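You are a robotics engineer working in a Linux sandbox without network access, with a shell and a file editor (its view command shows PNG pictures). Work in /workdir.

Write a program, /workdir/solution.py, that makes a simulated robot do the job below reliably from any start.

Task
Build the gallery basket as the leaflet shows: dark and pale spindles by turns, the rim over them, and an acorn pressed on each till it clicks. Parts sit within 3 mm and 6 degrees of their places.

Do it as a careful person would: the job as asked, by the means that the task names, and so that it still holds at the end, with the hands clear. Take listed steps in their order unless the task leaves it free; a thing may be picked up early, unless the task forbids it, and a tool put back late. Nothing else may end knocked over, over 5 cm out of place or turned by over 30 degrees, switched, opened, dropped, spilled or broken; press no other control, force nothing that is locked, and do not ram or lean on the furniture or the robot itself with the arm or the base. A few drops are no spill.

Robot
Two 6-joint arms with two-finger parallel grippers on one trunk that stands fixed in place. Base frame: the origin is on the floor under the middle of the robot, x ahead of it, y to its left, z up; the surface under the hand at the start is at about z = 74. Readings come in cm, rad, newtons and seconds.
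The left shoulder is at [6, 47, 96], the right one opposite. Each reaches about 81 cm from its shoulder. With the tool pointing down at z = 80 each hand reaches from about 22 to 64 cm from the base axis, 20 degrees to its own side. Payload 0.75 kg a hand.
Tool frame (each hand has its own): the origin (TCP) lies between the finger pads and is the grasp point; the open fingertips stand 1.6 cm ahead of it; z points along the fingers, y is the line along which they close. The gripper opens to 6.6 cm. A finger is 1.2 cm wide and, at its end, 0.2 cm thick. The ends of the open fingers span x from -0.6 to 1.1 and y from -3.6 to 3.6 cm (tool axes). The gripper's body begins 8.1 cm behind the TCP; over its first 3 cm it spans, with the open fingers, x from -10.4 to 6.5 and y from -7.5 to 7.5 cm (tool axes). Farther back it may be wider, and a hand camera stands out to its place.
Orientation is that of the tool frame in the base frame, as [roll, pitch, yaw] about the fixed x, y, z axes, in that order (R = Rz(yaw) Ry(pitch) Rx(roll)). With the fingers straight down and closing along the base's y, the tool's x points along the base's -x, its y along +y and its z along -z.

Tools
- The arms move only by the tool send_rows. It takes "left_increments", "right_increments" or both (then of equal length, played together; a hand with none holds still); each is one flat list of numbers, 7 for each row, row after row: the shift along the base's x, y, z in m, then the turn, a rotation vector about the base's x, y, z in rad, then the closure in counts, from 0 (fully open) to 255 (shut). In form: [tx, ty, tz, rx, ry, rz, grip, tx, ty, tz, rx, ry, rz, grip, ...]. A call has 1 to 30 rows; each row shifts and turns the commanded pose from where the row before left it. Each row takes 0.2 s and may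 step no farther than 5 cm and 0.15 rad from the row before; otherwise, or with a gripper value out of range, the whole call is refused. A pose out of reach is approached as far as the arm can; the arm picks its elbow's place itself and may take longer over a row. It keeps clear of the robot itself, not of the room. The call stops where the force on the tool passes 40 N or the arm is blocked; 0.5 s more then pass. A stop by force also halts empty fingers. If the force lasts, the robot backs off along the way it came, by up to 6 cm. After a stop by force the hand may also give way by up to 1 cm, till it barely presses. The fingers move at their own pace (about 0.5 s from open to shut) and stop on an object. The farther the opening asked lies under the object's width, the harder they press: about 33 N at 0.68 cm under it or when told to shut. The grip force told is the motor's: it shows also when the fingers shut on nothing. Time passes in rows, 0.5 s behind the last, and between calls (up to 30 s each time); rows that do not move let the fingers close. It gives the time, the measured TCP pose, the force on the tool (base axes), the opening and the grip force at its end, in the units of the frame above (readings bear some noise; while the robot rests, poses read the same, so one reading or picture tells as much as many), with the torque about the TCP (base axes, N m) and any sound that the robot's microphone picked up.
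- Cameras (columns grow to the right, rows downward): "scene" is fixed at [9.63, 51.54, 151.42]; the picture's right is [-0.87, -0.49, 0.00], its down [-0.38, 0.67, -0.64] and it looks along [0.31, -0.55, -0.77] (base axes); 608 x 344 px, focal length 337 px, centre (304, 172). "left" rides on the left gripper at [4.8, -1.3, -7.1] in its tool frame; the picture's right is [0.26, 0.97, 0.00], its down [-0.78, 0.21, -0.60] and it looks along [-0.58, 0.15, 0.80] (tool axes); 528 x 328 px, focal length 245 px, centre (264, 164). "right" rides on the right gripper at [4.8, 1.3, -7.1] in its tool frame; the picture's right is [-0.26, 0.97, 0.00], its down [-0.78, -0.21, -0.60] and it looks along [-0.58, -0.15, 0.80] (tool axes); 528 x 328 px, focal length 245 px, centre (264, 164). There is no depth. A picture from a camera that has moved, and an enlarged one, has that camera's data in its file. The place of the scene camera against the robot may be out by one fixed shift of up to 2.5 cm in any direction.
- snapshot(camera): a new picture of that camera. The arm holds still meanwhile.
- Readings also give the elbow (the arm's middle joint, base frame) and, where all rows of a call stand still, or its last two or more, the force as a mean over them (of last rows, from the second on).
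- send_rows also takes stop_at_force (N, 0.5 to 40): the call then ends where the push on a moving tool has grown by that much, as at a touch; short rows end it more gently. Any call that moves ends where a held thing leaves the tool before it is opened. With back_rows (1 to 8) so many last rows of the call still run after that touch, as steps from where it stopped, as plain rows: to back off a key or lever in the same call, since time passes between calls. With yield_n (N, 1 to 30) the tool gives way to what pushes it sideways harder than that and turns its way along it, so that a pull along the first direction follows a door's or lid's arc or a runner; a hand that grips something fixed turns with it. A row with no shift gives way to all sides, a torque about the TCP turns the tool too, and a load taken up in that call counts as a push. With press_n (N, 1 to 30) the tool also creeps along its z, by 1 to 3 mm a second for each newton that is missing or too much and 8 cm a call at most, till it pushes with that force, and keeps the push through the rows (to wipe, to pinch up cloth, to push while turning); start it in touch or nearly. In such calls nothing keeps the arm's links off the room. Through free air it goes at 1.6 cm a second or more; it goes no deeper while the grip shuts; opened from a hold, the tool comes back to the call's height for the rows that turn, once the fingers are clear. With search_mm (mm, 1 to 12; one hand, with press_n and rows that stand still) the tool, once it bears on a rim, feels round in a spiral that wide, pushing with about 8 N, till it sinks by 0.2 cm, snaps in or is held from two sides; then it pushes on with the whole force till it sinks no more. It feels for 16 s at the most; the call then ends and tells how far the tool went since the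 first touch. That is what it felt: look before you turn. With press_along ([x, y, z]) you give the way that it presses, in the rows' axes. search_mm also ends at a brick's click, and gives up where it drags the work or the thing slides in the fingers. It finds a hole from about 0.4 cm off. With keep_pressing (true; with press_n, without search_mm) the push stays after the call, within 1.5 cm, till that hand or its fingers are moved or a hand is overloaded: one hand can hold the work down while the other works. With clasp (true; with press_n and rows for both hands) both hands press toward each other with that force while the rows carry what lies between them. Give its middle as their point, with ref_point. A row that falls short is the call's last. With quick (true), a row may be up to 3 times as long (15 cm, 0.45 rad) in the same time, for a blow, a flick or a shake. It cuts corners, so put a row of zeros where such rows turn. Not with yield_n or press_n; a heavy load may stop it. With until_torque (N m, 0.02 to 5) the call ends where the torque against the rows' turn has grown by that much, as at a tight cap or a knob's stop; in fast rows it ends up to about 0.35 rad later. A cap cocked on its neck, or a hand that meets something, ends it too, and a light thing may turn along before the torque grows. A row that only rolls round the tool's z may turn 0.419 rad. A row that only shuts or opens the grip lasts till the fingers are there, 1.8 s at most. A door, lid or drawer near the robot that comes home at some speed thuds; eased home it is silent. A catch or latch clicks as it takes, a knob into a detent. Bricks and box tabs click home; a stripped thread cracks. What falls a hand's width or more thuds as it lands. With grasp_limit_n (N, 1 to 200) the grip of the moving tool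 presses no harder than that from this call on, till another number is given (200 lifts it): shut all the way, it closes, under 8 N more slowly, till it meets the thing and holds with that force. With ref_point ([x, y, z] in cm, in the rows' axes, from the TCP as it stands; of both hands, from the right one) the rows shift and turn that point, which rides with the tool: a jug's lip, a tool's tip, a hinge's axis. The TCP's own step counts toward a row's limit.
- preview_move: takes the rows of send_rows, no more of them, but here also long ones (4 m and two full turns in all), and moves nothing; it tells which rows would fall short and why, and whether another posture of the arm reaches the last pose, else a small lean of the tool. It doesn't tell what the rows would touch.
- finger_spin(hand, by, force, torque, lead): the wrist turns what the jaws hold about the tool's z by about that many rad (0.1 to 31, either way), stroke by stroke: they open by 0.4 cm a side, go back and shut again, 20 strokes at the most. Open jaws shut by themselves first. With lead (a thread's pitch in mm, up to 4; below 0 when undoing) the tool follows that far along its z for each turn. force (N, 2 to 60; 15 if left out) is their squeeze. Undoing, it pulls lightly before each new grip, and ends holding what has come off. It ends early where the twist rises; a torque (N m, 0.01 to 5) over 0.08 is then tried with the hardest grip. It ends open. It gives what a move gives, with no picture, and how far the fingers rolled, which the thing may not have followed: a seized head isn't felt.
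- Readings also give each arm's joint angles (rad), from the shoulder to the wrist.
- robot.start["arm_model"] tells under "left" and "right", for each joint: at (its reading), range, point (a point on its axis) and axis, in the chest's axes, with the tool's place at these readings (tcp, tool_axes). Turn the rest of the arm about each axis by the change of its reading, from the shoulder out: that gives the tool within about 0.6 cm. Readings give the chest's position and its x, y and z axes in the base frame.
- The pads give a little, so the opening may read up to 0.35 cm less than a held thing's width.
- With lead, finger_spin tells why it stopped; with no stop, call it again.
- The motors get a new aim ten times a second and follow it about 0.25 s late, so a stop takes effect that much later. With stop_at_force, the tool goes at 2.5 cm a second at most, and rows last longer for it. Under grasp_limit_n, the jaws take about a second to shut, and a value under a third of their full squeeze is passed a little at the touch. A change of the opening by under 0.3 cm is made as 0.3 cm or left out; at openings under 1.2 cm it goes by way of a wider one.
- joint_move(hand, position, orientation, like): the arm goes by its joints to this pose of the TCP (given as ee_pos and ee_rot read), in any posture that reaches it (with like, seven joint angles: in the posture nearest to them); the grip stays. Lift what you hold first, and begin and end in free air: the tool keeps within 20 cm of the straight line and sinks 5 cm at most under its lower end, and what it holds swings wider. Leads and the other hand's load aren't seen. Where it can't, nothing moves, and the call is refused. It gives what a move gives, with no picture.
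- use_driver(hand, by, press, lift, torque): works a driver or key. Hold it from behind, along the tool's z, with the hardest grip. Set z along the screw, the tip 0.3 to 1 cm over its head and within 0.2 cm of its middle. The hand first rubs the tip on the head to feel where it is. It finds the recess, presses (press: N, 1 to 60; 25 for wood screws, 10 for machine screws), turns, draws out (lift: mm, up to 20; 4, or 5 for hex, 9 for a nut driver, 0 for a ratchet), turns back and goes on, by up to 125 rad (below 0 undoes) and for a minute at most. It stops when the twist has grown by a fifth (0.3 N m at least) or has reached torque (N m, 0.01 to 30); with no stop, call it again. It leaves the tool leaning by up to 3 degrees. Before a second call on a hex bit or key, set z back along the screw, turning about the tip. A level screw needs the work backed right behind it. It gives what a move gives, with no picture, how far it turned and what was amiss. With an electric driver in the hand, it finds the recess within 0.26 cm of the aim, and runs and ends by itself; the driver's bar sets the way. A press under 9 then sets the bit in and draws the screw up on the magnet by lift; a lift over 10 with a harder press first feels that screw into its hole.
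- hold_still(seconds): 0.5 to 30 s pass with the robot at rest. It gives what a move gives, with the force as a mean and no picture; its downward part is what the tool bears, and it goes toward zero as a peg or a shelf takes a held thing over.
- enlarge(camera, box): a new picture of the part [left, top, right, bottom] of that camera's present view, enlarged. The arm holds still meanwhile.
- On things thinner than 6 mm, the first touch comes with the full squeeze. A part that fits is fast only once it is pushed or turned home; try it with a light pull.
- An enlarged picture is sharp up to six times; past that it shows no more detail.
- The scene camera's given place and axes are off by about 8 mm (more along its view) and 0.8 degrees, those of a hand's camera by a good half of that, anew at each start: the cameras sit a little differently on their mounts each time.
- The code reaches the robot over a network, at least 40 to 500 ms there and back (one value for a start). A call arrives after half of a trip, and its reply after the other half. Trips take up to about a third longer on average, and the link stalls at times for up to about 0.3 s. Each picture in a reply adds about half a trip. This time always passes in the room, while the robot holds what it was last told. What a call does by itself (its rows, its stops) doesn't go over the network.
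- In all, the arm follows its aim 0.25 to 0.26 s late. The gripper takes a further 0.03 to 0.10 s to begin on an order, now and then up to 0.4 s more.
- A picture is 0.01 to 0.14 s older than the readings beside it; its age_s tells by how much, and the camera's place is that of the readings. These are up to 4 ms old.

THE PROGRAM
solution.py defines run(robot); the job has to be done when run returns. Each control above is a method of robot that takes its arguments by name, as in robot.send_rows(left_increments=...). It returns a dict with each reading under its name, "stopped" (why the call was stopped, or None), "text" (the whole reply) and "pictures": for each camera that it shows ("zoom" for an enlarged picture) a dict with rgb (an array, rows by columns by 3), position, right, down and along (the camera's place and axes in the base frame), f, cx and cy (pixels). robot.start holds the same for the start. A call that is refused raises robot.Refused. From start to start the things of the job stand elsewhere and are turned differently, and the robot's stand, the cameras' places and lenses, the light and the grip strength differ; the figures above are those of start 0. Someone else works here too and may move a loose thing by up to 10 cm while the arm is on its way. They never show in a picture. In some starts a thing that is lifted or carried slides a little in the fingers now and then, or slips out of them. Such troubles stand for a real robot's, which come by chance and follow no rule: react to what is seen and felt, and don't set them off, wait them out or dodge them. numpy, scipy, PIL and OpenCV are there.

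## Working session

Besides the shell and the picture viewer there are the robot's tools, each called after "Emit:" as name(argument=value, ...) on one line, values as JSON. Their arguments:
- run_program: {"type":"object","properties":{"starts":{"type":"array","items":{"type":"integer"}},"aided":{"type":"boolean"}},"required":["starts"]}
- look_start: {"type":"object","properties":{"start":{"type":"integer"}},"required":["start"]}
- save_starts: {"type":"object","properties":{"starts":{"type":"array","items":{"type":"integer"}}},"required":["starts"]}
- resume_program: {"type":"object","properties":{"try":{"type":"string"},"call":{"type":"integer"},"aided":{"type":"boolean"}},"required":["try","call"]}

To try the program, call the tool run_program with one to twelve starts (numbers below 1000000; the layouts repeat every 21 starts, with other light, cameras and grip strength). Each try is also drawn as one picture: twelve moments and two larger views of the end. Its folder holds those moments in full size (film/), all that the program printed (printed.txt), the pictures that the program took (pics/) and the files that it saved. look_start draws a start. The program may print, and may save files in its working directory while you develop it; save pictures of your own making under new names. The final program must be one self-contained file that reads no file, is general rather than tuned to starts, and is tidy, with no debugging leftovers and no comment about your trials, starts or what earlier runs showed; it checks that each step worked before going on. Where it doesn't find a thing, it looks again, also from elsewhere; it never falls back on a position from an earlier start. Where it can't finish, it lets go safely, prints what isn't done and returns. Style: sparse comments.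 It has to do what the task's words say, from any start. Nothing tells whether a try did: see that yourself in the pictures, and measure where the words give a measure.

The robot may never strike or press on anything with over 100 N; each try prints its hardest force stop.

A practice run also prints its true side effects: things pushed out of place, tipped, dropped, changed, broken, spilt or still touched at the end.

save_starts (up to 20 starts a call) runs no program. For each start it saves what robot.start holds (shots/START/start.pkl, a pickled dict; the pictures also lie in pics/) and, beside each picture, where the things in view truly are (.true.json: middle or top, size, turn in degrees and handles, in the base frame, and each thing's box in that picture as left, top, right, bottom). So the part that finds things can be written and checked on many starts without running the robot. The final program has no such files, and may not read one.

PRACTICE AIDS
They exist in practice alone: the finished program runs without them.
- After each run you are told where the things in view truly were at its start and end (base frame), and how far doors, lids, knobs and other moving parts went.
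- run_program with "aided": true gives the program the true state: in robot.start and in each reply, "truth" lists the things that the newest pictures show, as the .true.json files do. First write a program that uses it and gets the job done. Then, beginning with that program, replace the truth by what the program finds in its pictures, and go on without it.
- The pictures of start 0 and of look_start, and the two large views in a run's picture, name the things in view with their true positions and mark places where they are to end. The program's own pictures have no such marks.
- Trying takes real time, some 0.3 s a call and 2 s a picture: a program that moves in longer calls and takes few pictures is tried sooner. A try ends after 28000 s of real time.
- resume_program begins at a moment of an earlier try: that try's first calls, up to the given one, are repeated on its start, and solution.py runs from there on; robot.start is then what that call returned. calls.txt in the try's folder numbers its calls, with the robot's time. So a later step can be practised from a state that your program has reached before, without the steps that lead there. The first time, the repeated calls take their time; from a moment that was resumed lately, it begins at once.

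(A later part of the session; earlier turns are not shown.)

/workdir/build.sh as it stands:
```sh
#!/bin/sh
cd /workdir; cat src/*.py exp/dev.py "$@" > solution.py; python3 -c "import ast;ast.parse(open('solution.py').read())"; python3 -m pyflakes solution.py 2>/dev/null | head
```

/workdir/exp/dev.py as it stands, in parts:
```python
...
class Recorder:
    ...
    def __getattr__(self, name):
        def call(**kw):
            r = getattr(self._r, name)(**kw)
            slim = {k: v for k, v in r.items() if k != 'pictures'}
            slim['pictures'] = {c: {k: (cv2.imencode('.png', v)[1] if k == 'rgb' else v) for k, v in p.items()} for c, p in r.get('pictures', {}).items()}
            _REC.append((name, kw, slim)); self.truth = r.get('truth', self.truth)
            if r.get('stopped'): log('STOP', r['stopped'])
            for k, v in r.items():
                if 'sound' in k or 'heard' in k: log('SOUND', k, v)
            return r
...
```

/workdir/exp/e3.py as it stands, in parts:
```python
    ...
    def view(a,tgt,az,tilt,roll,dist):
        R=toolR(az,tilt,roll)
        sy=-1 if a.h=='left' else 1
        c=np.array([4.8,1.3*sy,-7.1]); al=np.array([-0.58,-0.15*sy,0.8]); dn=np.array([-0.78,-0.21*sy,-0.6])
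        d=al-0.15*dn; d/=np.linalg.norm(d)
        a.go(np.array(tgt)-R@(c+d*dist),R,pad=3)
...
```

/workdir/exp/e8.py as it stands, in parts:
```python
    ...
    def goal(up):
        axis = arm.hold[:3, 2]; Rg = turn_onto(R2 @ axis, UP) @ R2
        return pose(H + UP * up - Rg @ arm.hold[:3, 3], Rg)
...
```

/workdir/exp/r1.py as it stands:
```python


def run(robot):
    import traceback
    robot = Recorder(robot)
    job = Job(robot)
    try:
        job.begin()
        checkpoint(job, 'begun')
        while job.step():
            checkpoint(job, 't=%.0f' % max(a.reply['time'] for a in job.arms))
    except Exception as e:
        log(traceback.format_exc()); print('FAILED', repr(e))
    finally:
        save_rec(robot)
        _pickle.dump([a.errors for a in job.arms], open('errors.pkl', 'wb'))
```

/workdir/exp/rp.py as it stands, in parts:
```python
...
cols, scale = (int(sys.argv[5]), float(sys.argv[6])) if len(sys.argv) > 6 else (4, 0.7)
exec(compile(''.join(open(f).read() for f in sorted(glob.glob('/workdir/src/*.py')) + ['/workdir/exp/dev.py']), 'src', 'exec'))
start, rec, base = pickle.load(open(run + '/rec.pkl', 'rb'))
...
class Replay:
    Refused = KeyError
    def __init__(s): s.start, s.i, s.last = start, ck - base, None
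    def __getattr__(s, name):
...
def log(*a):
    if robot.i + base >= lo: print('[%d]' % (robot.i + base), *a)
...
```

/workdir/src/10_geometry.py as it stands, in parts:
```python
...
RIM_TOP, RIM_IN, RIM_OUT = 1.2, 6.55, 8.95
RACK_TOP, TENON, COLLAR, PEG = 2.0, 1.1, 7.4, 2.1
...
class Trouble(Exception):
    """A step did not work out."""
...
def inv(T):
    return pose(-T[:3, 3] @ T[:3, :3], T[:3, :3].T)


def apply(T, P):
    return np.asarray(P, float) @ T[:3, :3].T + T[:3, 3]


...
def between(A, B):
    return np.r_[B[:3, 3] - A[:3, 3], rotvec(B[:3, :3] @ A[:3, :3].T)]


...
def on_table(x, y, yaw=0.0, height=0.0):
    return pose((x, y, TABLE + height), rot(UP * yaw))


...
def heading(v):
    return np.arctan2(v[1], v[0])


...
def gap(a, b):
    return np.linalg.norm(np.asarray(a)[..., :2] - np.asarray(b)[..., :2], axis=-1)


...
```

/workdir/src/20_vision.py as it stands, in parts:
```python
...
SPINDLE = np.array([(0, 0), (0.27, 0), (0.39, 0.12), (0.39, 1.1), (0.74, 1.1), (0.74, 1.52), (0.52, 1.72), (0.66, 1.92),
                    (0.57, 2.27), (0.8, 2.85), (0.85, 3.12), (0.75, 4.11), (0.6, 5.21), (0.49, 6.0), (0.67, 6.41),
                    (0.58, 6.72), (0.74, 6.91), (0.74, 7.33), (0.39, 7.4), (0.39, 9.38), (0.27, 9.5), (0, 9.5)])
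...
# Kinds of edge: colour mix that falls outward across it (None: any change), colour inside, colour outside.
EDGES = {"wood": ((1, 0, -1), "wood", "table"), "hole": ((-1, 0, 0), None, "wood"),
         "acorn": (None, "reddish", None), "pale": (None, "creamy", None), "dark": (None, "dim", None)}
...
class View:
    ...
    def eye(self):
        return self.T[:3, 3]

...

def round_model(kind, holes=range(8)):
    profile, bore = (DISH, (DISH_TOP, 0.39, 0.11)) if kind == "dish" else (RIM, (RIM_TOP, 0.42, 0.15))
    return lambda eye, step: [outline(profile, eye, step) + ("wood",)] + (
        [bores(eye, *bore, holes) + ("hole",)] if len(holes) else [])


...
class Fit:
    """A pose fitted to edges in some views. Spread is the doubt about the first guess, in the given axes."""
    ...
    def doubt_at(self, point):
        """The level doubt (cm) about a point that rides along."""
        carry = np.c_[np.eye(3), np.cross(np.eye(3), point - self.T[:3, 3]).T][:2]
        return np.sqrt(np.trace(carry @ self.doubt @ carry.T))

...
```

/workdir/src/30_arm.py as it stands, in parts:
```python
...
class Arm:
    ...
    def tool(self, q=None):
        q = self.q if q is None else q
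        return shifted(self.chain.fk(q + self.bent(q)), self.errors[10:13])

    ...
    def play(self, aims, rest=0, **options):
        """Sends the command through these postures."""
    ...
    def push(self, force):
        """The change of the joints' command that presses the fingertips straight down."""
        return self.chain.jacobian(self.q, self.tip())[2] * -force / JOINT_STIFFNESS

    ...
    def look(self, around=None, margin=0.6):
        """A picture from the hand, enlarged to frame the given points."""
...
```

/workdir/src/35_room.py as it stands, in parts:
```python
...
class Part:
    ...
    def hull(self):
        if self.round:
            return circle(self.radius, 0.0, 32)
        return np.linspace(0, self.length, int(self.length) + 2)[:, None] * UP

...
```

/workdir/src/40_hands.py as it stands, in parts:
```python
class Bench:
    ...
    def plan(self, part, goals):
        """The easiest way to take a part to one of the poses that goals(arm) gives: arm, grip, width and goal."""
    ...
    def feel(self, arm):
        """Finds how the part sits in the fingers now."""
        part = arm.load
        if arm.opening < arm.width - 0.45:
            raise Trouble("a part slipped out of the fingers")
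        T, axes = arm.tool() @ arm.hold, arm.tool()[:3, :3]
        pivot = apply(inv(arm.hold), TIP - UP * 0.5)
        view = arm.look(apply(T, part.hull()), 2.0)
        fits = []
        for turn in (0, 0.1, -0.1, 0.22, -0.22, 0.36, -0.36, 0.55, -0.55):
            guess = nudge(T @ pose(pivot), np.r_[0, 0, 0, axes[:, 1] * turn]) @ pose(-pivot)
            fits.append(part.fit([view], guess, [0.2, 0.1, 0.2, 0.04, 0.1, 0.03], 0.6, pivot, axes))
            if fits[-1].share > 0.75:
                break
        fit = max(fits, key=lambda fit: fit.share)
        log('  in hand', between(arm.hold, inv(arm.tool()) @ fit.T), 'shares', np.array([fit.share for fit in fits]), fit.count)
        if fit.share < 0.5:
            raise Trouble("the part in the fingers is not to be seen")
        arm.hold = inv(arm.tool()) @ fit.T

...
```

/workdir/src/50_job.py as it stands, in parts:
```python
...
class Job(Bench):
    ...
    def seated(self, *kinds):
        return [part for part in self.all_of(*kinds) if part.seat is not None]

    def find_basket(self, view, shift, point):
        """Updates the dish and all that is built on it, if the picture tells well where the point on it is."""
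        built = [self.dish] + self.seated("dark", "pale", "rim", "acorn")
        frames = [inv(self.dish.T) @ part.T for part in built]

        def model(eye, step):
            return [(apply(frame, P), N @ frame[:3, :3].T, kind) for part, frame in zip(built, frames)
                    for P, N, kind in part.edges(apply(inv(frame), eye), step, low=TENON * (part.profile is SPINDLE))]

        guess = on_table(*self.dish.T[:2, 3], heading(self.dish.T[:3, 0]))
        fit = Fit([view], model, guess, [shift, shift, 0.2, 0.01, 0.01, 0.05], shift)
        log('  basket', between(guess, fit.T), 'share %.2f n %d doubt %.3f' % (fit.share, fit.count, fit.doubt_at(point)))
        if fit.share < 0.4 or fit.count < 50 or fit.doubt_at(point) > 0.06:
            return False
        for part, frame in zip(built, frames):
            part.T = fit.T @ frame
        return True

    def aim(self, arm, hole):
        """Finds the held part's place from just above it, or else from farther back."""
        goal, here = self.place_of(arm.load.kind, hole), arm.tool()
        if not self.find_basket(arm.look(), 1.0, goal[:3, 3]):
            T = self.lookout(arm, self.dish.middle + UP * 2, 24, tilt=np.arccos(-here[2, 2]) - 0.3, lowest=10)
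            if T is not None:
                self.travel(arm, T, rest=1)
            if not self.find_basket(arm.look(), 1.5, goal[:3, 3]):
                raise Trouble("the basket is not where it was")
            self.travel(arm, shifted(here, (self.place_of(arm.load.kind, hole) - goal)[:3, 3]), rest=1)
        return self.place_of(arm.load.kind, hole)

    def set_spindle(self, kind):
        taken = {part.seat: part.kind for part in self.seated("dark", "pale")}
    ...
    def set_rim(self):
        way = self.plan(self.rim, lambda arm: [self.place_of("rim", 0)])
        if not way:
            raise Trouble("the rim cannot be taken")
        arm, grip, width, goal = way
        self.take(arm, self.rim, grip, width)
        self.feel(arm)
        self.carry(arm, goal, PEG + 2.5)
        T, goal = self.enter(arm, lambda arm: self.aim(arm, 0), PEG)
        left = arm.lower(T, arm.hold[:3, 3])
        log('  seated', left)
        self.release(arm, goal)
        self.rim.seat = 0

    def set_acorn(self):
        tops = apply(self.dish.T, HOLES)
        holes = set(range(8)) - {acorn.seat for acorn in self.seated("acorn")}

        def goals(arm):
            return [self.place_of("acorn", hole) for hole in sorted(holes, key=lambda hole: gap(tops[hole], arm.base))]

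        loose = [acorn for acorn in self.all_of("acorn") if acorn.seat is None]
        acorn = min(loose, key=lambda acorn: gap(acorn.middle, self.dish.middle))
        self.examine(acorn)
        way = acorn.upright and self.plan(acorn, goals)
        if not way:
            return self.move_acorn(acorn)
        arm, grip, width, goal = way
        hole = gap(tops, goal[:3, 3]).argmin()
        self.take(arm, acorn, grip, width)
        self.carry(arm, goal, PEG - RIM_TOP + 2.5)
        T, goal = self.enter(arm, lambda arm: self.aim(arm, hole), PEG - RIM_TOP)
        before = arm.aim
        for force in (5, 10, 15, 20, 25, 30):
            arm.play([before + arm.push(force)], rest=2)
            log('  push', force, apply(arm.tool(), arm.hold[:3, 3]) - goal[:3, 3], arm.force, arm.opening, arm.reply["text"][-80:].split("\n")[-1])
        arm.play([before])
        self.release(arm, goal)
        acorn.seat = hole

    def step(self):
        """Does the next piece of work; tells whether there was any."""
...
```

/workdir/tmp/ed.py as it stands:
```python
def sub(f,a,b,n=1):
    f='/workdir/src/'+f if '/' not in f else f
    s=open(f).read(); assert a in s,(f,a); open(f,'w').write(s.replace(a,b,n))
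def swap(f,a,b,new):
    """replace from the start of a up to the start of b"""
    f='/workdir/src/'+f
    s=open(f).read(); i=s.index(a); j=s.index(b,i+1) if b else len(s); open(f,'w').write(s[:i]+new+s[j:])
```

View /workdir/tmp/a.png

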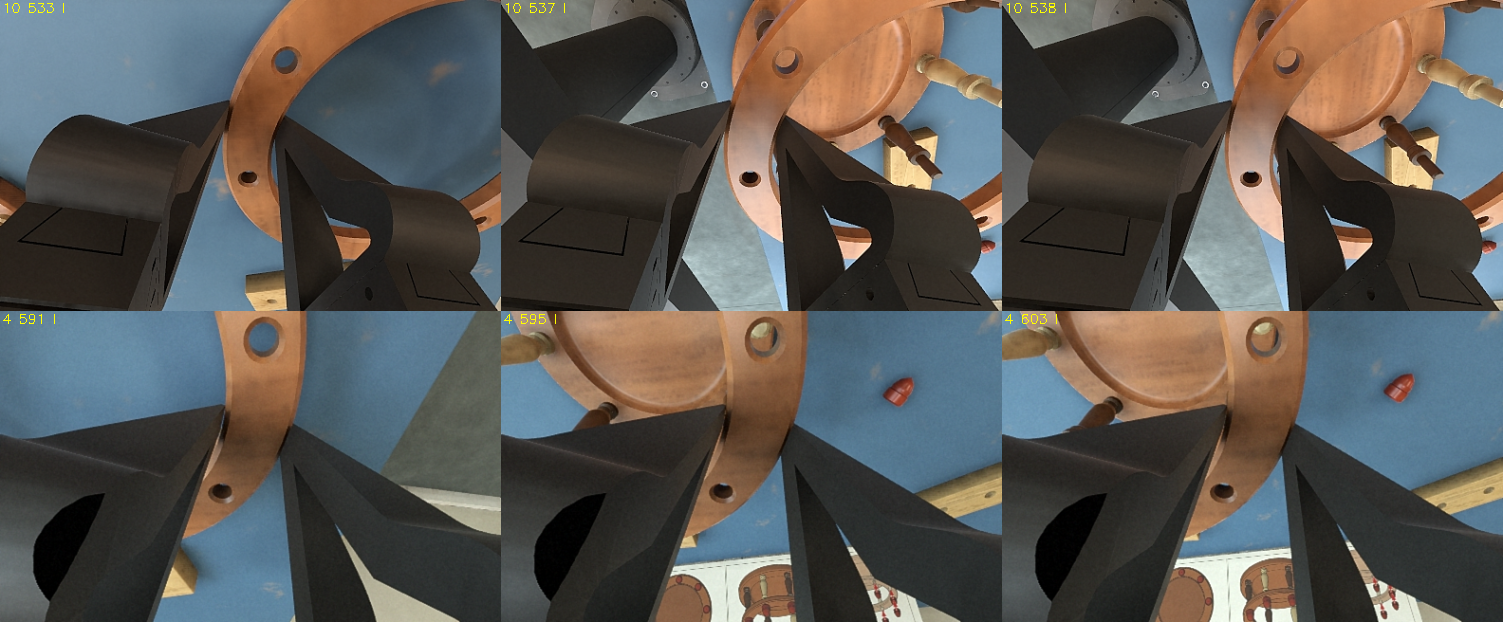

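```bash
cd /workdir; cat > tmp/e.py <<'E'
exec(open('/workdir/tmp/ed.py').read())
sub('20_vision.py','"wood": ((1, 0, -1), "wood", "table")','"wood": ((1, 0, -1), "wood", None)')
swap('50_job.py','    def find_basket','    def aim','''    def find_basket(self, view, shift, point):
        """Updates the dish and all that is built on it, if the picture tells well where the point on it is."""
        built = [self.dish] + self.seated("dark", "pale", "rim", "acorn")
        frames = [inv(self.dish.T) @ part.T for part in built]
        guess = on_table(*self.dish.T[:2, 3], heading(self.dish.T[:3, 0]))
        capped = [acorn.seat for acorn in self.seated("acorn")]
        lifted = view.arm.load is self.rim and inv(view.tool @ view.arm.hold) @ guess

        def model(eye, step):
            edges = []
            for part, frame in zip(built, frames):
                low = TENON * (part.profile is SPINDLE)
                if self.rim.seat is not None and part.kind not in ("rim", "acorn"):
                    if part is self.dish or part.seat in capped:
                        continue
                    low = COLLAR + RIM_TOP
                for P, N, kind in part.edges(apply(inv(frame), eye), step, low=low):
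                    P, N = apply(frame, P), N @ frame[:3, :3].T
                    seen = np.ones(len(P), bool) if lifted is False else past_rim(apply(lifted, eye), apply(lifted, P))
                    edges.append((P[seen], N[seen], kind))
            return edges

        fit = Fit([view], model, guess, [shift, shift, 0.2, 0.01, 0.01, 0.05], shift)
        log('  basket', between(guess, fit.T), 'share %.2f n %d doubt %.3f' % (fit.share, fit.count, fit.doubt_at(point)))
        if fit.share < 0.4 or fit.count < 50 or fit.doubt_at(point) > 0.06:
            return False
        for part, frame in zip(built, frames):
            part.T = fit.T @ frame
        return True

''')
sub('20_vision.py','def round_model','''def past_rim(eye, P):
    """Which points the rim does not hide, all in its own frame."""
    radii = [gap(eye + (P - eye) * (z - eye[2]) / (P[:, 2:] - eye[2]), (0, 0)) for z in (0, RIM_TOP)]
    return (np.max(radii, 0) < RIM_IN - 0.15) | (np.min(radii, 0) > RIM_OUT + 0.15)


def round_model''')
sub('40_hands.py','''        view = arm.look(apply(T, part.hull()), 2.0)
        fits = []''','''        view = arm.look(None if part.round else apply(T, part.hull()), 2.0)
        fits = []''')
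sub('40_hands.py','''        if fit.share < 0.5:
            raise Trouble("the part in the fingers''','''        if fit.share < (0.35 if part.round else 0.5):
            raise Trouble("the part in the fingers''')
sub('50_job.py','''        self.rim.seat = 0
''','''        self.rim.seat, self.rim.holes = 0, []
''')
sub('50_job.py','''        way = acorn.upright and self.plan(acorn, goals)
''','''        way = (acorn.upright or len(holes) % 2) and self.plan(acorn, goals)
''')
sub('50_job.py','''        for force in (5, 10, 15, 20, 25, 30):
            arm.play([before + arm.push(force)], rest=2)
            log('  push', force, apply(arm.tool(), arm.hold[:3, 3]) - goal[:3, 3], arm.force, arm.opening, arm.reply["text"][-80:].split("\\n")[-1])
        arm.play([before])
''','''        for force in (5, 10, 15, 20, 25, 30):
            arm.play([before + arm.push(force)], rest=2)
            log('  push', force, apply(arm.tool(), arm.hold[:3, 3]) - goal[:3, 3], arm.force, arm.opening)
            if "click" in arm.reply["text"]:
                break
        arm.play([before])
        self.feel(arm)
''')
sub('/workdir/exp/dev.py',"if 'sound' in k or 'heard' in k: log('SOUND', k, v)","if not (k.startswith(('left_', 'right_', 'chest', 'left joints', 'right joints')) or k in ('time', 'text', 'pictures', 'stopped', 'taken', 'truth') or 'times;' in k): log('SOUND', k, v)")
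E
python3 tmp/e.py; sed -i 's/def __init__(s): s.start/def __init__(s): s.start/' exp/rp.py; python3 exp/rp.py 023s10 517 517 539 3 0.9 | grep -v settle | cut -c1-150;  python3 exp/rp.py 023s4 0 0 62 3 0.9 | cut -c1-200
```

```text
[517] plan rim [43.89 35.9  74.  ] [0. 0. 1.] cost 0.07 ('left', array([ 0.,  0., -1.]), array([41.31,  1.01, 82.16]))
[522]   refit rim [-0.11  0.03  0.08  0.   -0.    0.  ] share 0.93 n 427
[527]   refit rim [-0.24 -0.03 -0.05 -0.    0.   -0.  ] share 0.91 n 338
[532]   at grip [-0.15  0.17  2.82  0.01  0.01 -0.  ]
[532]   gripped 2.36 [-0.15  0.17  2.82  0.01  0.01 -0.  ]
[533]   in hand [-1.19 -0.11 -0.19  0.02 -0.2   0.05] shares [0.12 0.12 0.13 0.12 0.22 0.12 0.17 0.04 0.13] 95
Traceback (most recent call last):
  File "/workdir/exp/rp.py", line 40, in <module>
    while job.step(): pass
          ~~~~~~~~^^
  File "src", line 1436, in step
  File "src", line 1390, in set_rim
  File "src", line 1104, in feel
Trouble: the part in the fingers is not to be seen

[61] rack dark [0.94 0.89 0.93 0.83] [ 61.    -7.    60.21 -21.98]
[61] rack pale [0.87 0.66 0.56 0.61] [63.5  22.5  56.99 36.01]
[61] begin dish [49.18  6.68 74.  ] rim [41.36 33.53 74.  ] site [37.5 -1.  74. ] acorns [[73.2, -23.2], [65.2, 9.2], [42.4, -14.4], [45.2, 19.2], [46.0, -37.2], [32.4, 15.2], [35.2, -1.6], [27.6, 14.
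```

```bash
cd /workdir; ./build.sh exp/r1.py
```

```text
(no output)
```

Emit:
run_program(starts=[4,7,10,2])

```text
start 4: the program ran to its end; ended at 763 s after 510 calls; force stops 0; side effects: none; picture: runs/026_start4/film.png
truly, at the start (base frame, cm): basket dish middle [49.0, 6.5, 74.9], turned -90.0 degrees; walnut spindle middle [60.7, -7.1, 79.6], turned 87.0 degrees; maple spindle middle [57.1, 35.9, 79.6], turned 114.0 degrees; walnut spindle middle [60.4, -12.1, 79.6], turned 87.0 degrees; maple spindle middle [59.1, 31.3, 79.6], turned 114.0 degrees; walnut spindle middle [60.2, -17.1, 79.6], turned 87.0 degrees; maple spindle middle [61.1, 26.7, 79.6], turned 114.0 degrees; walnut spindle middle [59.9, -22.1, 79.6], turned 87.0 degrees; maple spindle middle [63.1, 22.1, 79.6], turned 114.0 degrees; basket rim middle [41.3, 33.4, 74.6], turned 106.0 degrees; acorn finial middle [73.0, -24.0, 74.9], turned -78.0 degrees; acorn finial middle [64.2, 8.9, 74.9], turned 175.0 degrees; acorn finial middle [32.1, 14.6, 74.9], turned -136.0 degrees; acorn finial middle [45.2, 18.8, 74.9], turned 145.0 degrees; acorn finial middle [27.2, 14.6, 74.9], turned -171.0 degrees; acorn finial middle [35.5, -1.7, 74.9], turned -21.0 degrees
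truly, at the end (base frame, cm): basket dish middle [37.2, -0.6, 74.9], turned -91.0 degrees; walnut spindle middle [42.7, 4.8, 79.4], turned 105.0 degrees; maple spindle middle [45.0, -0.7, 79.4], turned 80.0 degrees; maple spindle middle [37.2, 7.2, 79.4], turned 73.0 degrees; walnut spindle middle [42.6, -6.2, 79.4], turned 106.0 degrees; maple spindle middle [29.4, -0.5, 79.4], turned 73.0 degrees; walnut spindle middle [31.6, -6.1, 79.4], turned 130.0 degrees; maple spindle middle [37.1, -8.4, 79.4], turned 73.0 degrees; basket rim middle [37.1, -0.6, 82.6], turned 89.0 degrees; acorn finial middle [73.0, -24.0, 74.9], turned -78.0 degrees; acorn finial middle [64.2, 8.9, 74.9], turned 175.0 degrees; acorn finial middle [45.2, 18.8, 74.9], turned 145.0 degrees; acorn finial middle [35.8, -19.9, 75.2], turned 100.0 degrees; acorn finial middle [45.7, -37.4, 74.9], turned 101.0 degrees; acorn finial middle [39.8, -25.9, 75.2], turned 40.0 degrees; drilled spindle block middle [59.7, 29.2, 75.0], turned -67.0 degrees
FAILED Trouble('a part is not where it was')

start 7: the program did not end by itself; ended at 35942 s after 32128 calls; force stops 0; side effects: basket acorn is still touched; picture: runs/026_start7/film.png
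truly, at the start (base frame, cm): basket dish middle [41.8, 7.4, 74.9], turned -96.0 degrees; walnut spindle middle [56.8, -1.1, 79.6], turned 90.0 degrees; maple spindle middle [55.0, 37.7, 79.6], turned 87.0 degrees; walnut spindle middle [56.7, -6.1, 79.6], turned 90.0 degrees; maple spindle middle [54.8, 32.7, 79.6], turned 87.0 degrees; walnut spindle middle [56.7, -11.1, 79.6], turned 90.0 degrees; maple spindle middle [54.5, 27.7, 79.6], turned 87.0 degrees; walnut spindle middle [56.6, -16.1, 79.6], turned 90.0 degrees; maple spindle middle [54.2, 22.7, 79.6], turned 87.0 degrees; basket rim middle [30.0, 34.8, 74.6], turned 58.0 degrees; acorn finial middle [41.4, -29.2, 74.9], turned -58.0 degrees; acorn finial middle [46.9, -13.6, 74.9], turned -163.0 degrees; acorn finial middle [49.9, -23.0, 74.9], turned 37.0 degrees; acorn finial middle [34.6, -7.2, 74.9], turned 82.0 degrees; acorn finial middle [26.9, -12.8, 74.9], turned -172.0 degrees; acorn finial middle [29.1, -5.9, 74.9], turned 37.0 degrees
truly, at the end (base frame, cm): basket dish middle [35.1, -1.2, 74.9], turned -106.0 degrees; walnut spindle middle [41.9, 2.6, 79.4], turned 116.0 degrees; maple spindle middle [42.7, -3.3, 79.4], turned 51.0 degrees; walnut spindle middle [39.0, -8.0, 79.4], turned 101.0 degrees; maple spindle middle [27.6, 0.9, 79.4], turned 41.0 degrees; maple spindle middle [37.2, 6.3, 79.4], turned 61.0 degrees; basket rim middle [35.1, -1.2, 82.6], turned -15.0 degrees; acorn finial middle [41.4, -29.2, 74.9], turned -58.0 degrees; acorn finial middle [41.7, -21.0, 76.9], turned 33.0 degrees; acorn finial middle [40.6, 26.0, 75.2], turned -141.0 degrees; acorn finial middle [35.3, -23.1, 74.9], turned -141.0 degrees; acorn finial middle [44.9, 35.8, 75.2], turned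 79.0 degrees; acorn finial middle [44.7, -38.4, 74.9], turned -168.0 degrees; acorn finial middle [44.6, 27.8, 75.2], turned -140.0 degrees; drilled spindle block middle [56.3, -9.0, 75.0], turned -91.0 degrees; drive disc middle [38.0, -51.5, 74.4], turned -90.0 degrees

start 10: the program ran to its end; ended at 778 s after 545 calls; force stops 0; side effects: none; picture: runs/026_start10/film.png
truly, at the start (base frame, cm): basket dish middle [53.6, 6.0, 74.9], turned -90.0 degrees; walnut spindle middle [50.8, -9.5, 79.6], turned 99.0 degrees; maple spindle middle [62.6, 39.2, 79.6], turned 85.0 degrees; walnut spindle middle [51.6, -14.5, 79.6], turned 99.0 degrees; maple spindle middle [62.2, 34.2, 79.6], turned 85.0 degrees; walnut spindle middle [52.4, -19.4, 79.6], turned 99.0 degrees; maple spindle middle [61.8, 29.3, 79.6], turned 85.0 degrees; walnut spindle middle [53.2, -24.3, 79.6], turned 99.0 degrees; maple spindle middle [61.4, 24.3, 79.6], turned 85.0 degrees; basket rim middle [43.9, 36.3, 74.6], turned 168.0 degrees; acorn finial middle [66.6, 12.4, 74.9], turned 158.0 degrees; acorn finial middle [47.7, -32.9, 74.9], turned -33.0 degrees; acorn finial middle [67.0, -32.7, 74.9], turned 32.0 degrees; acorn finial middle [38.5, 10.4, 74.9], turned 156.0 degrees; acorn finial middle [40.6, -11.6, 74.9], turned 145.0 degrees; acorn finial middle [44.5, -18.8, 74.9], turned 133.0 degrees
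truly, at the end (base frame, cm): basket dish middle [41.2, 1.1, 74.9], turned -95.0 degrees; walnut spindle middle [36.3, 7.2, 79.4], turned 108.0 degrees; maple spindle middle [49.0, 0.4, 79.4], turned 51.0 degrees; walnut spindle middle [46.2, -4.9, 79.4], turned 103.0 degrees; walnut spindle middle [35.2, -3.8, 79.4], turned 127.0 degrees; maple spindle middle [42.0, 8.9, 79.4], turned 60.0 degrees; walnut spindle middle [47.2, 6.1, 79.4], turned 125.0 degrees; basket rim middle [41.2, 1.1, 82.6], turned 84.0 degrees; acorn finial middle [66.6, 12.4, 74.9], turned 158.0 degrees; acorn finial middle [47.7, -32.9, 74.9], turned -33.0 degrees; acorn finial middle [67.0, -32.7, 74.9], turned 32.0 degrees; acorn finial middle [40.1, 22.4, 75.2], turned -101.0 degrees; acorn finial middle [40.4, -28.0, 75.2], turned 101.0 degrees; acorn finial middle [41.6, -41.9, 74.9], turned -172.0 degrees; acorn finial middle [38.5, -21.7, 75.2], turned 159.0 degrees; drilled spindle block middle [51.5, -17.4, 75.0], turned -81.0 degrees
FAILED Trouble('a part is not where it was')

start 2: the program ran to its end; ended at 24196 s after 17508 calls; force stops 0; side effects: basket acorn is still touched; picture: runs/026_start2/film.png
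truly, at the start (base frame, cm): basket dish middle [49.6, -3.7, 74.9], turned -91.0 degrees; walnut spindle middle [56.1, -19.0, 79.6], turned 94.0 degrees; maple spindle middle [60.6, 29.7, 79.6], turned 71.0 degrees; walnut spindle middle [56.5, -24.0, 79.6], turned 94.0 degrees; maple spindle middle [59.0, 25.0, 79.6], turned 71.0 degrees; walnut spindle middle [56.9, -28.9, 79.6], turned 94.0 degrees; maple spindle middle [57.3, 20.3, 79.6], turned 71.0 degrees; walnut spindle middle [57.3, -33.9, 79.6], turned 94.0 degrees; maple spindle middle [55.7, 15.6, 79.6], turned 71.0 degrees; basket rim middle [36.8, 20.2, 74.6], turned -178.0 degrees; acorn finial middle [62.6, -3.3, 74.9], turned -76.0 degrees; acorn finial middle [29.6, -13.3, 74.9], turned 46.0 degrees; acorn finial middle [48.5, -29.8, 74.9], turned -84.0 degrees; acorn finial middle [31.4, -2.0, 74.9], turned -139.0 degrees; acorn finial middle [62.9, -8.2, 74.9], turned 124.0 degrees; acorn finial middle [42.4, -16.1, 74.9], turned 51.0 degrees
truly, at the end (base frame, cm): basket dish middle [36.5, -1.2, 74.9], turned -88.0 degrees; walnut spindle middle [41.8, 4.4, 79.4], turned 117.0 degrees; maple spindle middle [36.2, 6.5, 79.4], turned 47.0 degrees; walnut spindle middle [42.2, -6.6, 79.4], turned 128.0 degrees; walnut spindle middle [30.8, 4.1, 79.4], turned 136.0 degrees; maple spindle middle [36.7, -9.1, 79.4], turned 45.0 degrees; basket rim middle [36.5, -1.3, 82.6], turned -178.0 degrees; acorn finial middle [62.6, -3.3, 74.9], turned -76.0 degrees; acorn finial middle [48.5, -29.8, 74.9], turned -84.0 degrees; acorn finial middle [36.6, -30.9, 74.9], turned -153.0 degrees; acorn finial middle [62.9, -8.2, 74.9], turned 124.0 degrees; acorn finial middle [42.9, -38.5, 74.9], turned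 -167.0 degrees; acorn finial middle [40.9, -25.0, 74.9], turned -148.0 degrees; acorn finial middle [35.6, -20.6, 78.2], turned 138.0 degrees; drilled spindle block middle [56.5, -26.6, 75.0], turned -87.0 degrees
FAILED Trouble('the part in the fingers is not to be seen')
```

```bash
cd /workdir; du -sh runs/026*; df -h /workdir | tail -1; for s in 4 10; do grep -v settle runs/026_start$s/log.txt | tail -22 | cut -c1-190; done
```

```text
70M	runs/026_start10
2.0G	runs/026_start2
68M	runs/026_start4
2.8G	runs/026_start7
/dev/vda        252G  7.3G   74G   9% /
[507] plan acorn [28.45 14.83 74.94] [-0.99 -0.16 -0.  ] cost 0.27 ('left', array([ 0.,  0., -1.]), array([42.  , 30.  , 74.94]))
[510]   refit acorn [0. 0. 0. 0. 0. 0.] share 0.00 n 0
[510] Traceback (most recent call last):
  File "solution.py", line 1489, in run
    while job.step():
          ~~~~~~~~^^
  File "solution.py", line 1438, in step
    self.set_acorn()
    ~~~~~~~~~~~~~~^^
  File "solution.py", line 1410, in set_acorn
    return self.move_acorn(acorn)
           ~~~~~~~~~~~~~~~^^^^^^^
  File "solution.py", line 1264, in move_acorn
    self.take(arm, acorn, grip, width)
    ~~~~~~~~~^^^^^^^^^^^^^^^^^^^^^^^^^
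  File "solution.py", line 1065, in take
    check(0.8)
    ~~~~~^^^^^
  File "solution.py", line 1058, in check
    raise Trouble("a part is not where it was")
<run_path>.Trouble: a part is not where it was

[542] plan acorn [ 44.9  -20.08  74.97] [-0.68  0.74  0.  ] cost 0.06 ('right', array([-0.,  0., -1.]), array([ 44.  , -22.  ,  74.94]))
[545]   refit acorn [0. 0. 0. 0. 0. 0.] share 0.00 n 0
[545] Traceback (most recent call last):
  File "solution.py", line 1489, in run
    while job.step():
          ~~~~~~~~^^
  File "solution.py", line 1438, in step
    self.set_acorn()
    ~~~~~~~~~~~~~~^^
  File "solution.py", line 1410, in set_acorn
    return self.move_acorn(acorn)
           ~~~~~~~~~~~~~~~^^^^^^^
  File "solution.py", line 1264, in move_acorn
    self.take(arm, acorn, grip, width)
    ~~~~~~~~~^^^^^^^^^^^^^^^^^^^^^^^^^
  File "solution.py", line 1065, in take
    check(0.8)
    ~~~~~^^^^^
  File "solution.py", line 1058, in check
    raise Trouble("a part is not where it was")
<run_path>.Trouble: a part is not where it was
```

```bash
cd /workdir; for s in 4 10 7 2; do head -2500 runs/026_start$s/log.txt > tmp/l$s.txt; echo $s $(grep -E "entered" tmp/l$s.txt | awk '{print $3}' | head -12); done; grep -E "plan acorn" tmp/l7.txt | head -24 | cut -c1-200
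```

```text
4 0 0 0 2 0 0 0 2 0
10 2 0 0 0 1 2 0 0 0
7 4 9 0 0 0 0 0 0 0
2 0 0 0 0 0 2 0 0 0 0
[64] plan acorn [ 40.57 -10.91  74.92] [-0.41  0.91  0.01] cost 1.44 ('left', array([ 0.14, -0.64, -0.76]), array([44., 28., 74.]))
[89] plan acorn [34.19 -8.22 74.91] [0.12 0.99 0.  ] cost 1.01 ('left', array([-0.08, -0.64, -0.77]), array([40., 26., 74.]))
[115] plan acorn [27.84 -6.55 74.92] [0.79 0.62 0.  ] cost 1.14 ('left', array([-0.51, -0.4 , -0.77]), array([44., 36., 74.]))
[139] plan acorn [ 27.82 -12.46  74.94] [-0.99 -0.16  0.01] cost inf None
[139] plan acorn [ 27.82 -12.46  74.94] [-0.99 -0.16  0.01] cost 0.04 ('right', array([-0.01, -0.  , -1.  ]), array([ 36.  , -22.  ,  74.94]))
[646] plan acorn [47.94 -9.07 74.91] [-0.67  0.74  0.01] cost inf None
[646] plan acorn [47.94 -9.07 74.91] [-0.67  0.74  0.01] cost 0.66 ('right', array([-0.18,  0.19, -0.97]), array([ 46.  , -38.  ,  74.94]))
[672] plan acorn [ 47.73 -12.95  74.94] [-0.95 -0.31  0.01] cost inf None
[672] plan acorn [ 47.73 -12.95  74.94] [-0.95 -0.31  0.01] cost 0.11 ('right', array([-0.01, -0.  , -1.  ]), array([ 42.  , -20.  ,  74.94]))
[694] plan acorn [ 41.84 -20.1   74.93] [-0.81 -0.59  0.01] cost inf None
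[694] plan acorn [ 41.84 -20.1   74.93] [-0.81 -0.59  0.01] cost 0.01 ('right', array([-0.01, -0.01, -1.  ]), array([ 42.  , -20.  ,  74.94]))
[717] plan acorn [ 41.94 -20.01  74.94] [-0.8  -0.6   0.01] cost inf None
[717] plan acorn [ 41.94 -20.01  74.94] [-0.8  -0.6   0.01] cost 0.01 ('right', array([-0.01, -0.01, -1.  ]), array([ 42.  , -20.  ,  74.94]))
[741] plan acorn [ 41.82 -20.12  74.93] [-0.81 -0.58 -0.01] cost inf None
[741] plan acorn [ 41.82 -20.12  74.93] [-0.81 -0.58 -0.01] cost 0.01 ('right', array([ 0.01,  0.  , -1.  ]), array([ 42.  , -20.  ,  74.94]))
[763] plan acorn [ 41.91 -19.91  74.92] [-0.79 -0.61  0.01] cost inf None
[763] plan acorn [ 41.91 -19.91  74.92] [-0.79 -0.61  0.01] cost 0.01 ('right', array([-0.01, -0.01, -1.  ]), array([ 42.  , -20.  ,  74.94]))
[783] plan acorn [ 41.74 -20.22  74.92] [-0.79 -0.61  0.01] cost inf None
[783] plan acorn [ 41.74 -20.22  74.92] [-0.79 -0.61  0.01] cost 0.01 ('right', array([-0.01, -0.01, -1.  ]), array([ 42.  , -20.  ,  74.94]))
[807] plan acorn [ 41.82 -19.92  74.92] [-0.84 -0.54 -0.  ] cost inf None
[807] plan acorn [ 41.82 -19.92  74.92] [-0.84 -0.54 -0.  ] cost 0.01 ('right', array([ 0.,  0., -1.]), array([ 42.  , -20.  ,  74.94]))
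[830] plan acorn [ 42.13 -20.12  74.93] [-0.81 -0.59 -0.  ] cost inf None
[830] plan acorn [ 42.13 -20.12  74.93] [-0.81 -0.59 -0.  ] cost 0.01 ('right', array([ 0.,  0., -1.]), array([ 42.  , -20.  ,  74.94]))
[853] plan acorn [ 42.08 -19.85  74.95] [-0.79 -0.61  0.01] cost inf None
```

```bash
cd /workdir; for s in 2 7; do d=runs/026_start$s; rm -rf $d/pics $d/rec.pkl; ls $d/ck_*.pkl | awk -F'[_.]' '$3>900' | xargs rm -f; cp tmp/l$s.txt $d/log.txt; done; du -sh runs
python3 - <<'E'
exec(open('/workdir/tmp/ed.py').read())
sub('/workdir/exp/dev.py','''        def call(**kw):
''','''        def call(**kw):
            if len(_REC) > 1900: raise OverflowError('call cap')
''')
E
python3 exp/show.py 4 0.7 026s4:all:495:511 026s10:all:530:546; grep -v settle runs/026_start4/log.txt | grep -A30 "plan rim" | cut -c1-170 | head -32;  grep -v settle runs/026_start10/log.txt | tail -42 | head -22| cut -c1-170
```

```text
1.2G	runs
[440] plan rim [41.34 33.5  74.  ] [0. 0. 1.] cost 0.02 ('left', array([ 0.,  0., -1.]), array([37.39, -0.57, 82.13]))
[445]   refit rim [-0.    0.09  0.03 -0.    0.   -0.  ] share 0.97 n 311
[447]   refit rim [ 0.04 -0.    0.1  -0.   -0.   -0.01] share 0.96 n 326
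[450]   at grip [-0.1   0.01  0.07  0.    0.    0.  ]
[451]   gripped 2.37 [-0.03  0.   -0.01 -0.    0.   -0.  ]
[453]   in hand [0.06 0.06 0.07 0.01 0.   0.  ] shares [0.97] 154
[457]   basket [-0.03  0.05  0.07 -0.   -0.   -0.  ] share 0.78 n 59 doubt 0.135
[461]   basket [-0.06  0.07  0.01 -0.   -0.   -0.  ] share 0.85 n 165 doubt 0.025
[465]   in hand [ 0.02 -0.01 -0.04  0.01  0.    0.  ] shares [0.73 0.75 0.74 0.73 0.73 0.75 0.72 0.35 0.36] 120
[472]   hover [-0.11 -0.11  0.38]
[473]    lower [-0.07 -0.18  0.87] lag 0.24 F [ 2.  -2.4  3. ]
[474]    lower [-0.05 -0.19  0.31] lag 0.13 F [ 0.6 -0.6  1. ]
[475]    lower [-0.04 -0.22 -0.2 ] lag 0.03 F [ 1.8 -1.2  2.8]
[475]   entered 0
[476]    lower [-0.03 -0.23  0.7 ] lag 0.00 F [ 1.1 -2.8  3. ]
[477]    lower [-0.02 -0.23  0.2 ] lag 0.00 F [ 1.7 -2.3  3.8]
[478]    lower [ 0.04 -0.17 -0.07] lag 0.03 F [ 2.3 -1.8  8.6]
[478]   seated -0.06886174602442452
[480] checkpoint 480 t=719
[485]   examine [0.16 0.28 0.26 0.29 0.25 0.37 0.37 0.99 0.99 0.99 0.29 0.39 0.39]
[485]   refit acorn [ 0.   -0.   -0.03 -0.01  0.01 -0.  ] share 0.99 n 126
[485] plan acorn [33.11 15.52 74.96] [-0.72 -0.69  0.02] cost inf None
[485] plan acorn [33.11 15.52 74.96] [-0.72 -0.69  0.02] cost 0.19 ('left', array([-0.01, -0.01, -1.  ]), array([36.  , 22.  , 74.94]))
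[488]   refit acorn [-0.05  0.06 -0.04  0.   -0.   -0.  ] share 0.99 n 126
[491]   refit acorn [ 0.06 -0.02 -0.04 -0.    0.    0.  ] share 0.98 n 124
[495]   at grip [0.02 0.02 0.09 0.   0.   0.  ]
[496]   gripped 2.29 [ 0.14 -0.12  0.07 -0.01 -0.    0.  ]
[499]   in hand [-0.12 -0.04  0.02 -0.01 -0.01  0.  ] shares [0.84] 103
[502]    lower [ 0.02  0.11 -0.12] lag 0.00 F [ 1.7 -1.4  3.3]
[504] checkpoint 504 t=753
[507]   examine [0.36 0.29 0.24 0.3  0.37 0.23 0.91 0.91 0.93 0.07 0.35 0.36 0.25]
[511]   entered 0
[512]    lower [-0.13  0.26  0.31] lag 0.00 F [0.  0.2 2.5]
[513]    lower [-0.13  0.29 -0.04] lag 0.06 F [ 2.3 -4.1  6.3]
[513]   seated -0.041495190489868605
[515] checkpoint 515 t=730
[519]   examine [0.23 0.2  0.24 0.29 0.26 0.29 0.35 0.35 0.98 0.98 0.98 0.08 0.36]
[519]   refit acorn [ 0.   -0.   -0.01 -0.    0.   -0.  ] share 0.98 n 126
[519] plan acorn [ 34.85 -13.7   74.98] [-0.4  -0.91  0.01] cost inf None
[519] plan acorn [ 34.85 -13.7   74.98] [-0.4  -0.91  0.01] cost 0.29 ('right', array([-0.  , -0.01, -1.  ]), array([ 42.  , -42.  ,  74.94]))
[522]   refit acorn [-0.01 -0.08 -0.02  0.   -0.    0.  ] share 0.96 n 131
[524]   refit acorn [-0.01  0.04 -0.04  0.   -0.    0.  ] share 0.99 n 139
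[528]   at grip [-0.08 -0.04 -0.05 -0.   -0.   -0.01]
[529]   gripped 1.66 [-0.11 -0.04 -0.13 -0.    0.   -0.01]
[534]   in hand [0.01 0.01 0.15 0.   0.   0.01] shares [0.89] 76
[536]    lower [ 0.09 -0.08  0.09] lag 0.00 F [-3.1 -0.5  3.4]
[537]    lower [ 0.09 -0.07 -0.16] lag 0.00 F [-3.6 -1.2  3.3]
[539] checkpoint 539 t=766
[542]   examine [0.15 0.28 0.21 0.13 0.17 0.98 0.99 0.2  0.18 0.14 0.28 0.21 0.27]
[542]   refit acorn [ 0.   -0.   -0.02 -0.   -0.   -0.  ] share 0.99 n 128
[542] plan acorn [ 44.9  -20.08  74.97] [-0.68  0.74  0.  ] cost inf None
[542] plan acorn [ 44.9  -20.08  74.97] [-0.68  0.74  0.  ] cost 0.06 ('right', array([-0.,  0., -1.]), array([ 44.  , -22.  ,  74.94]))
[545]   refit acorn [0. 0. 0. 0. 0. 0.] share 0.00 n 0
```

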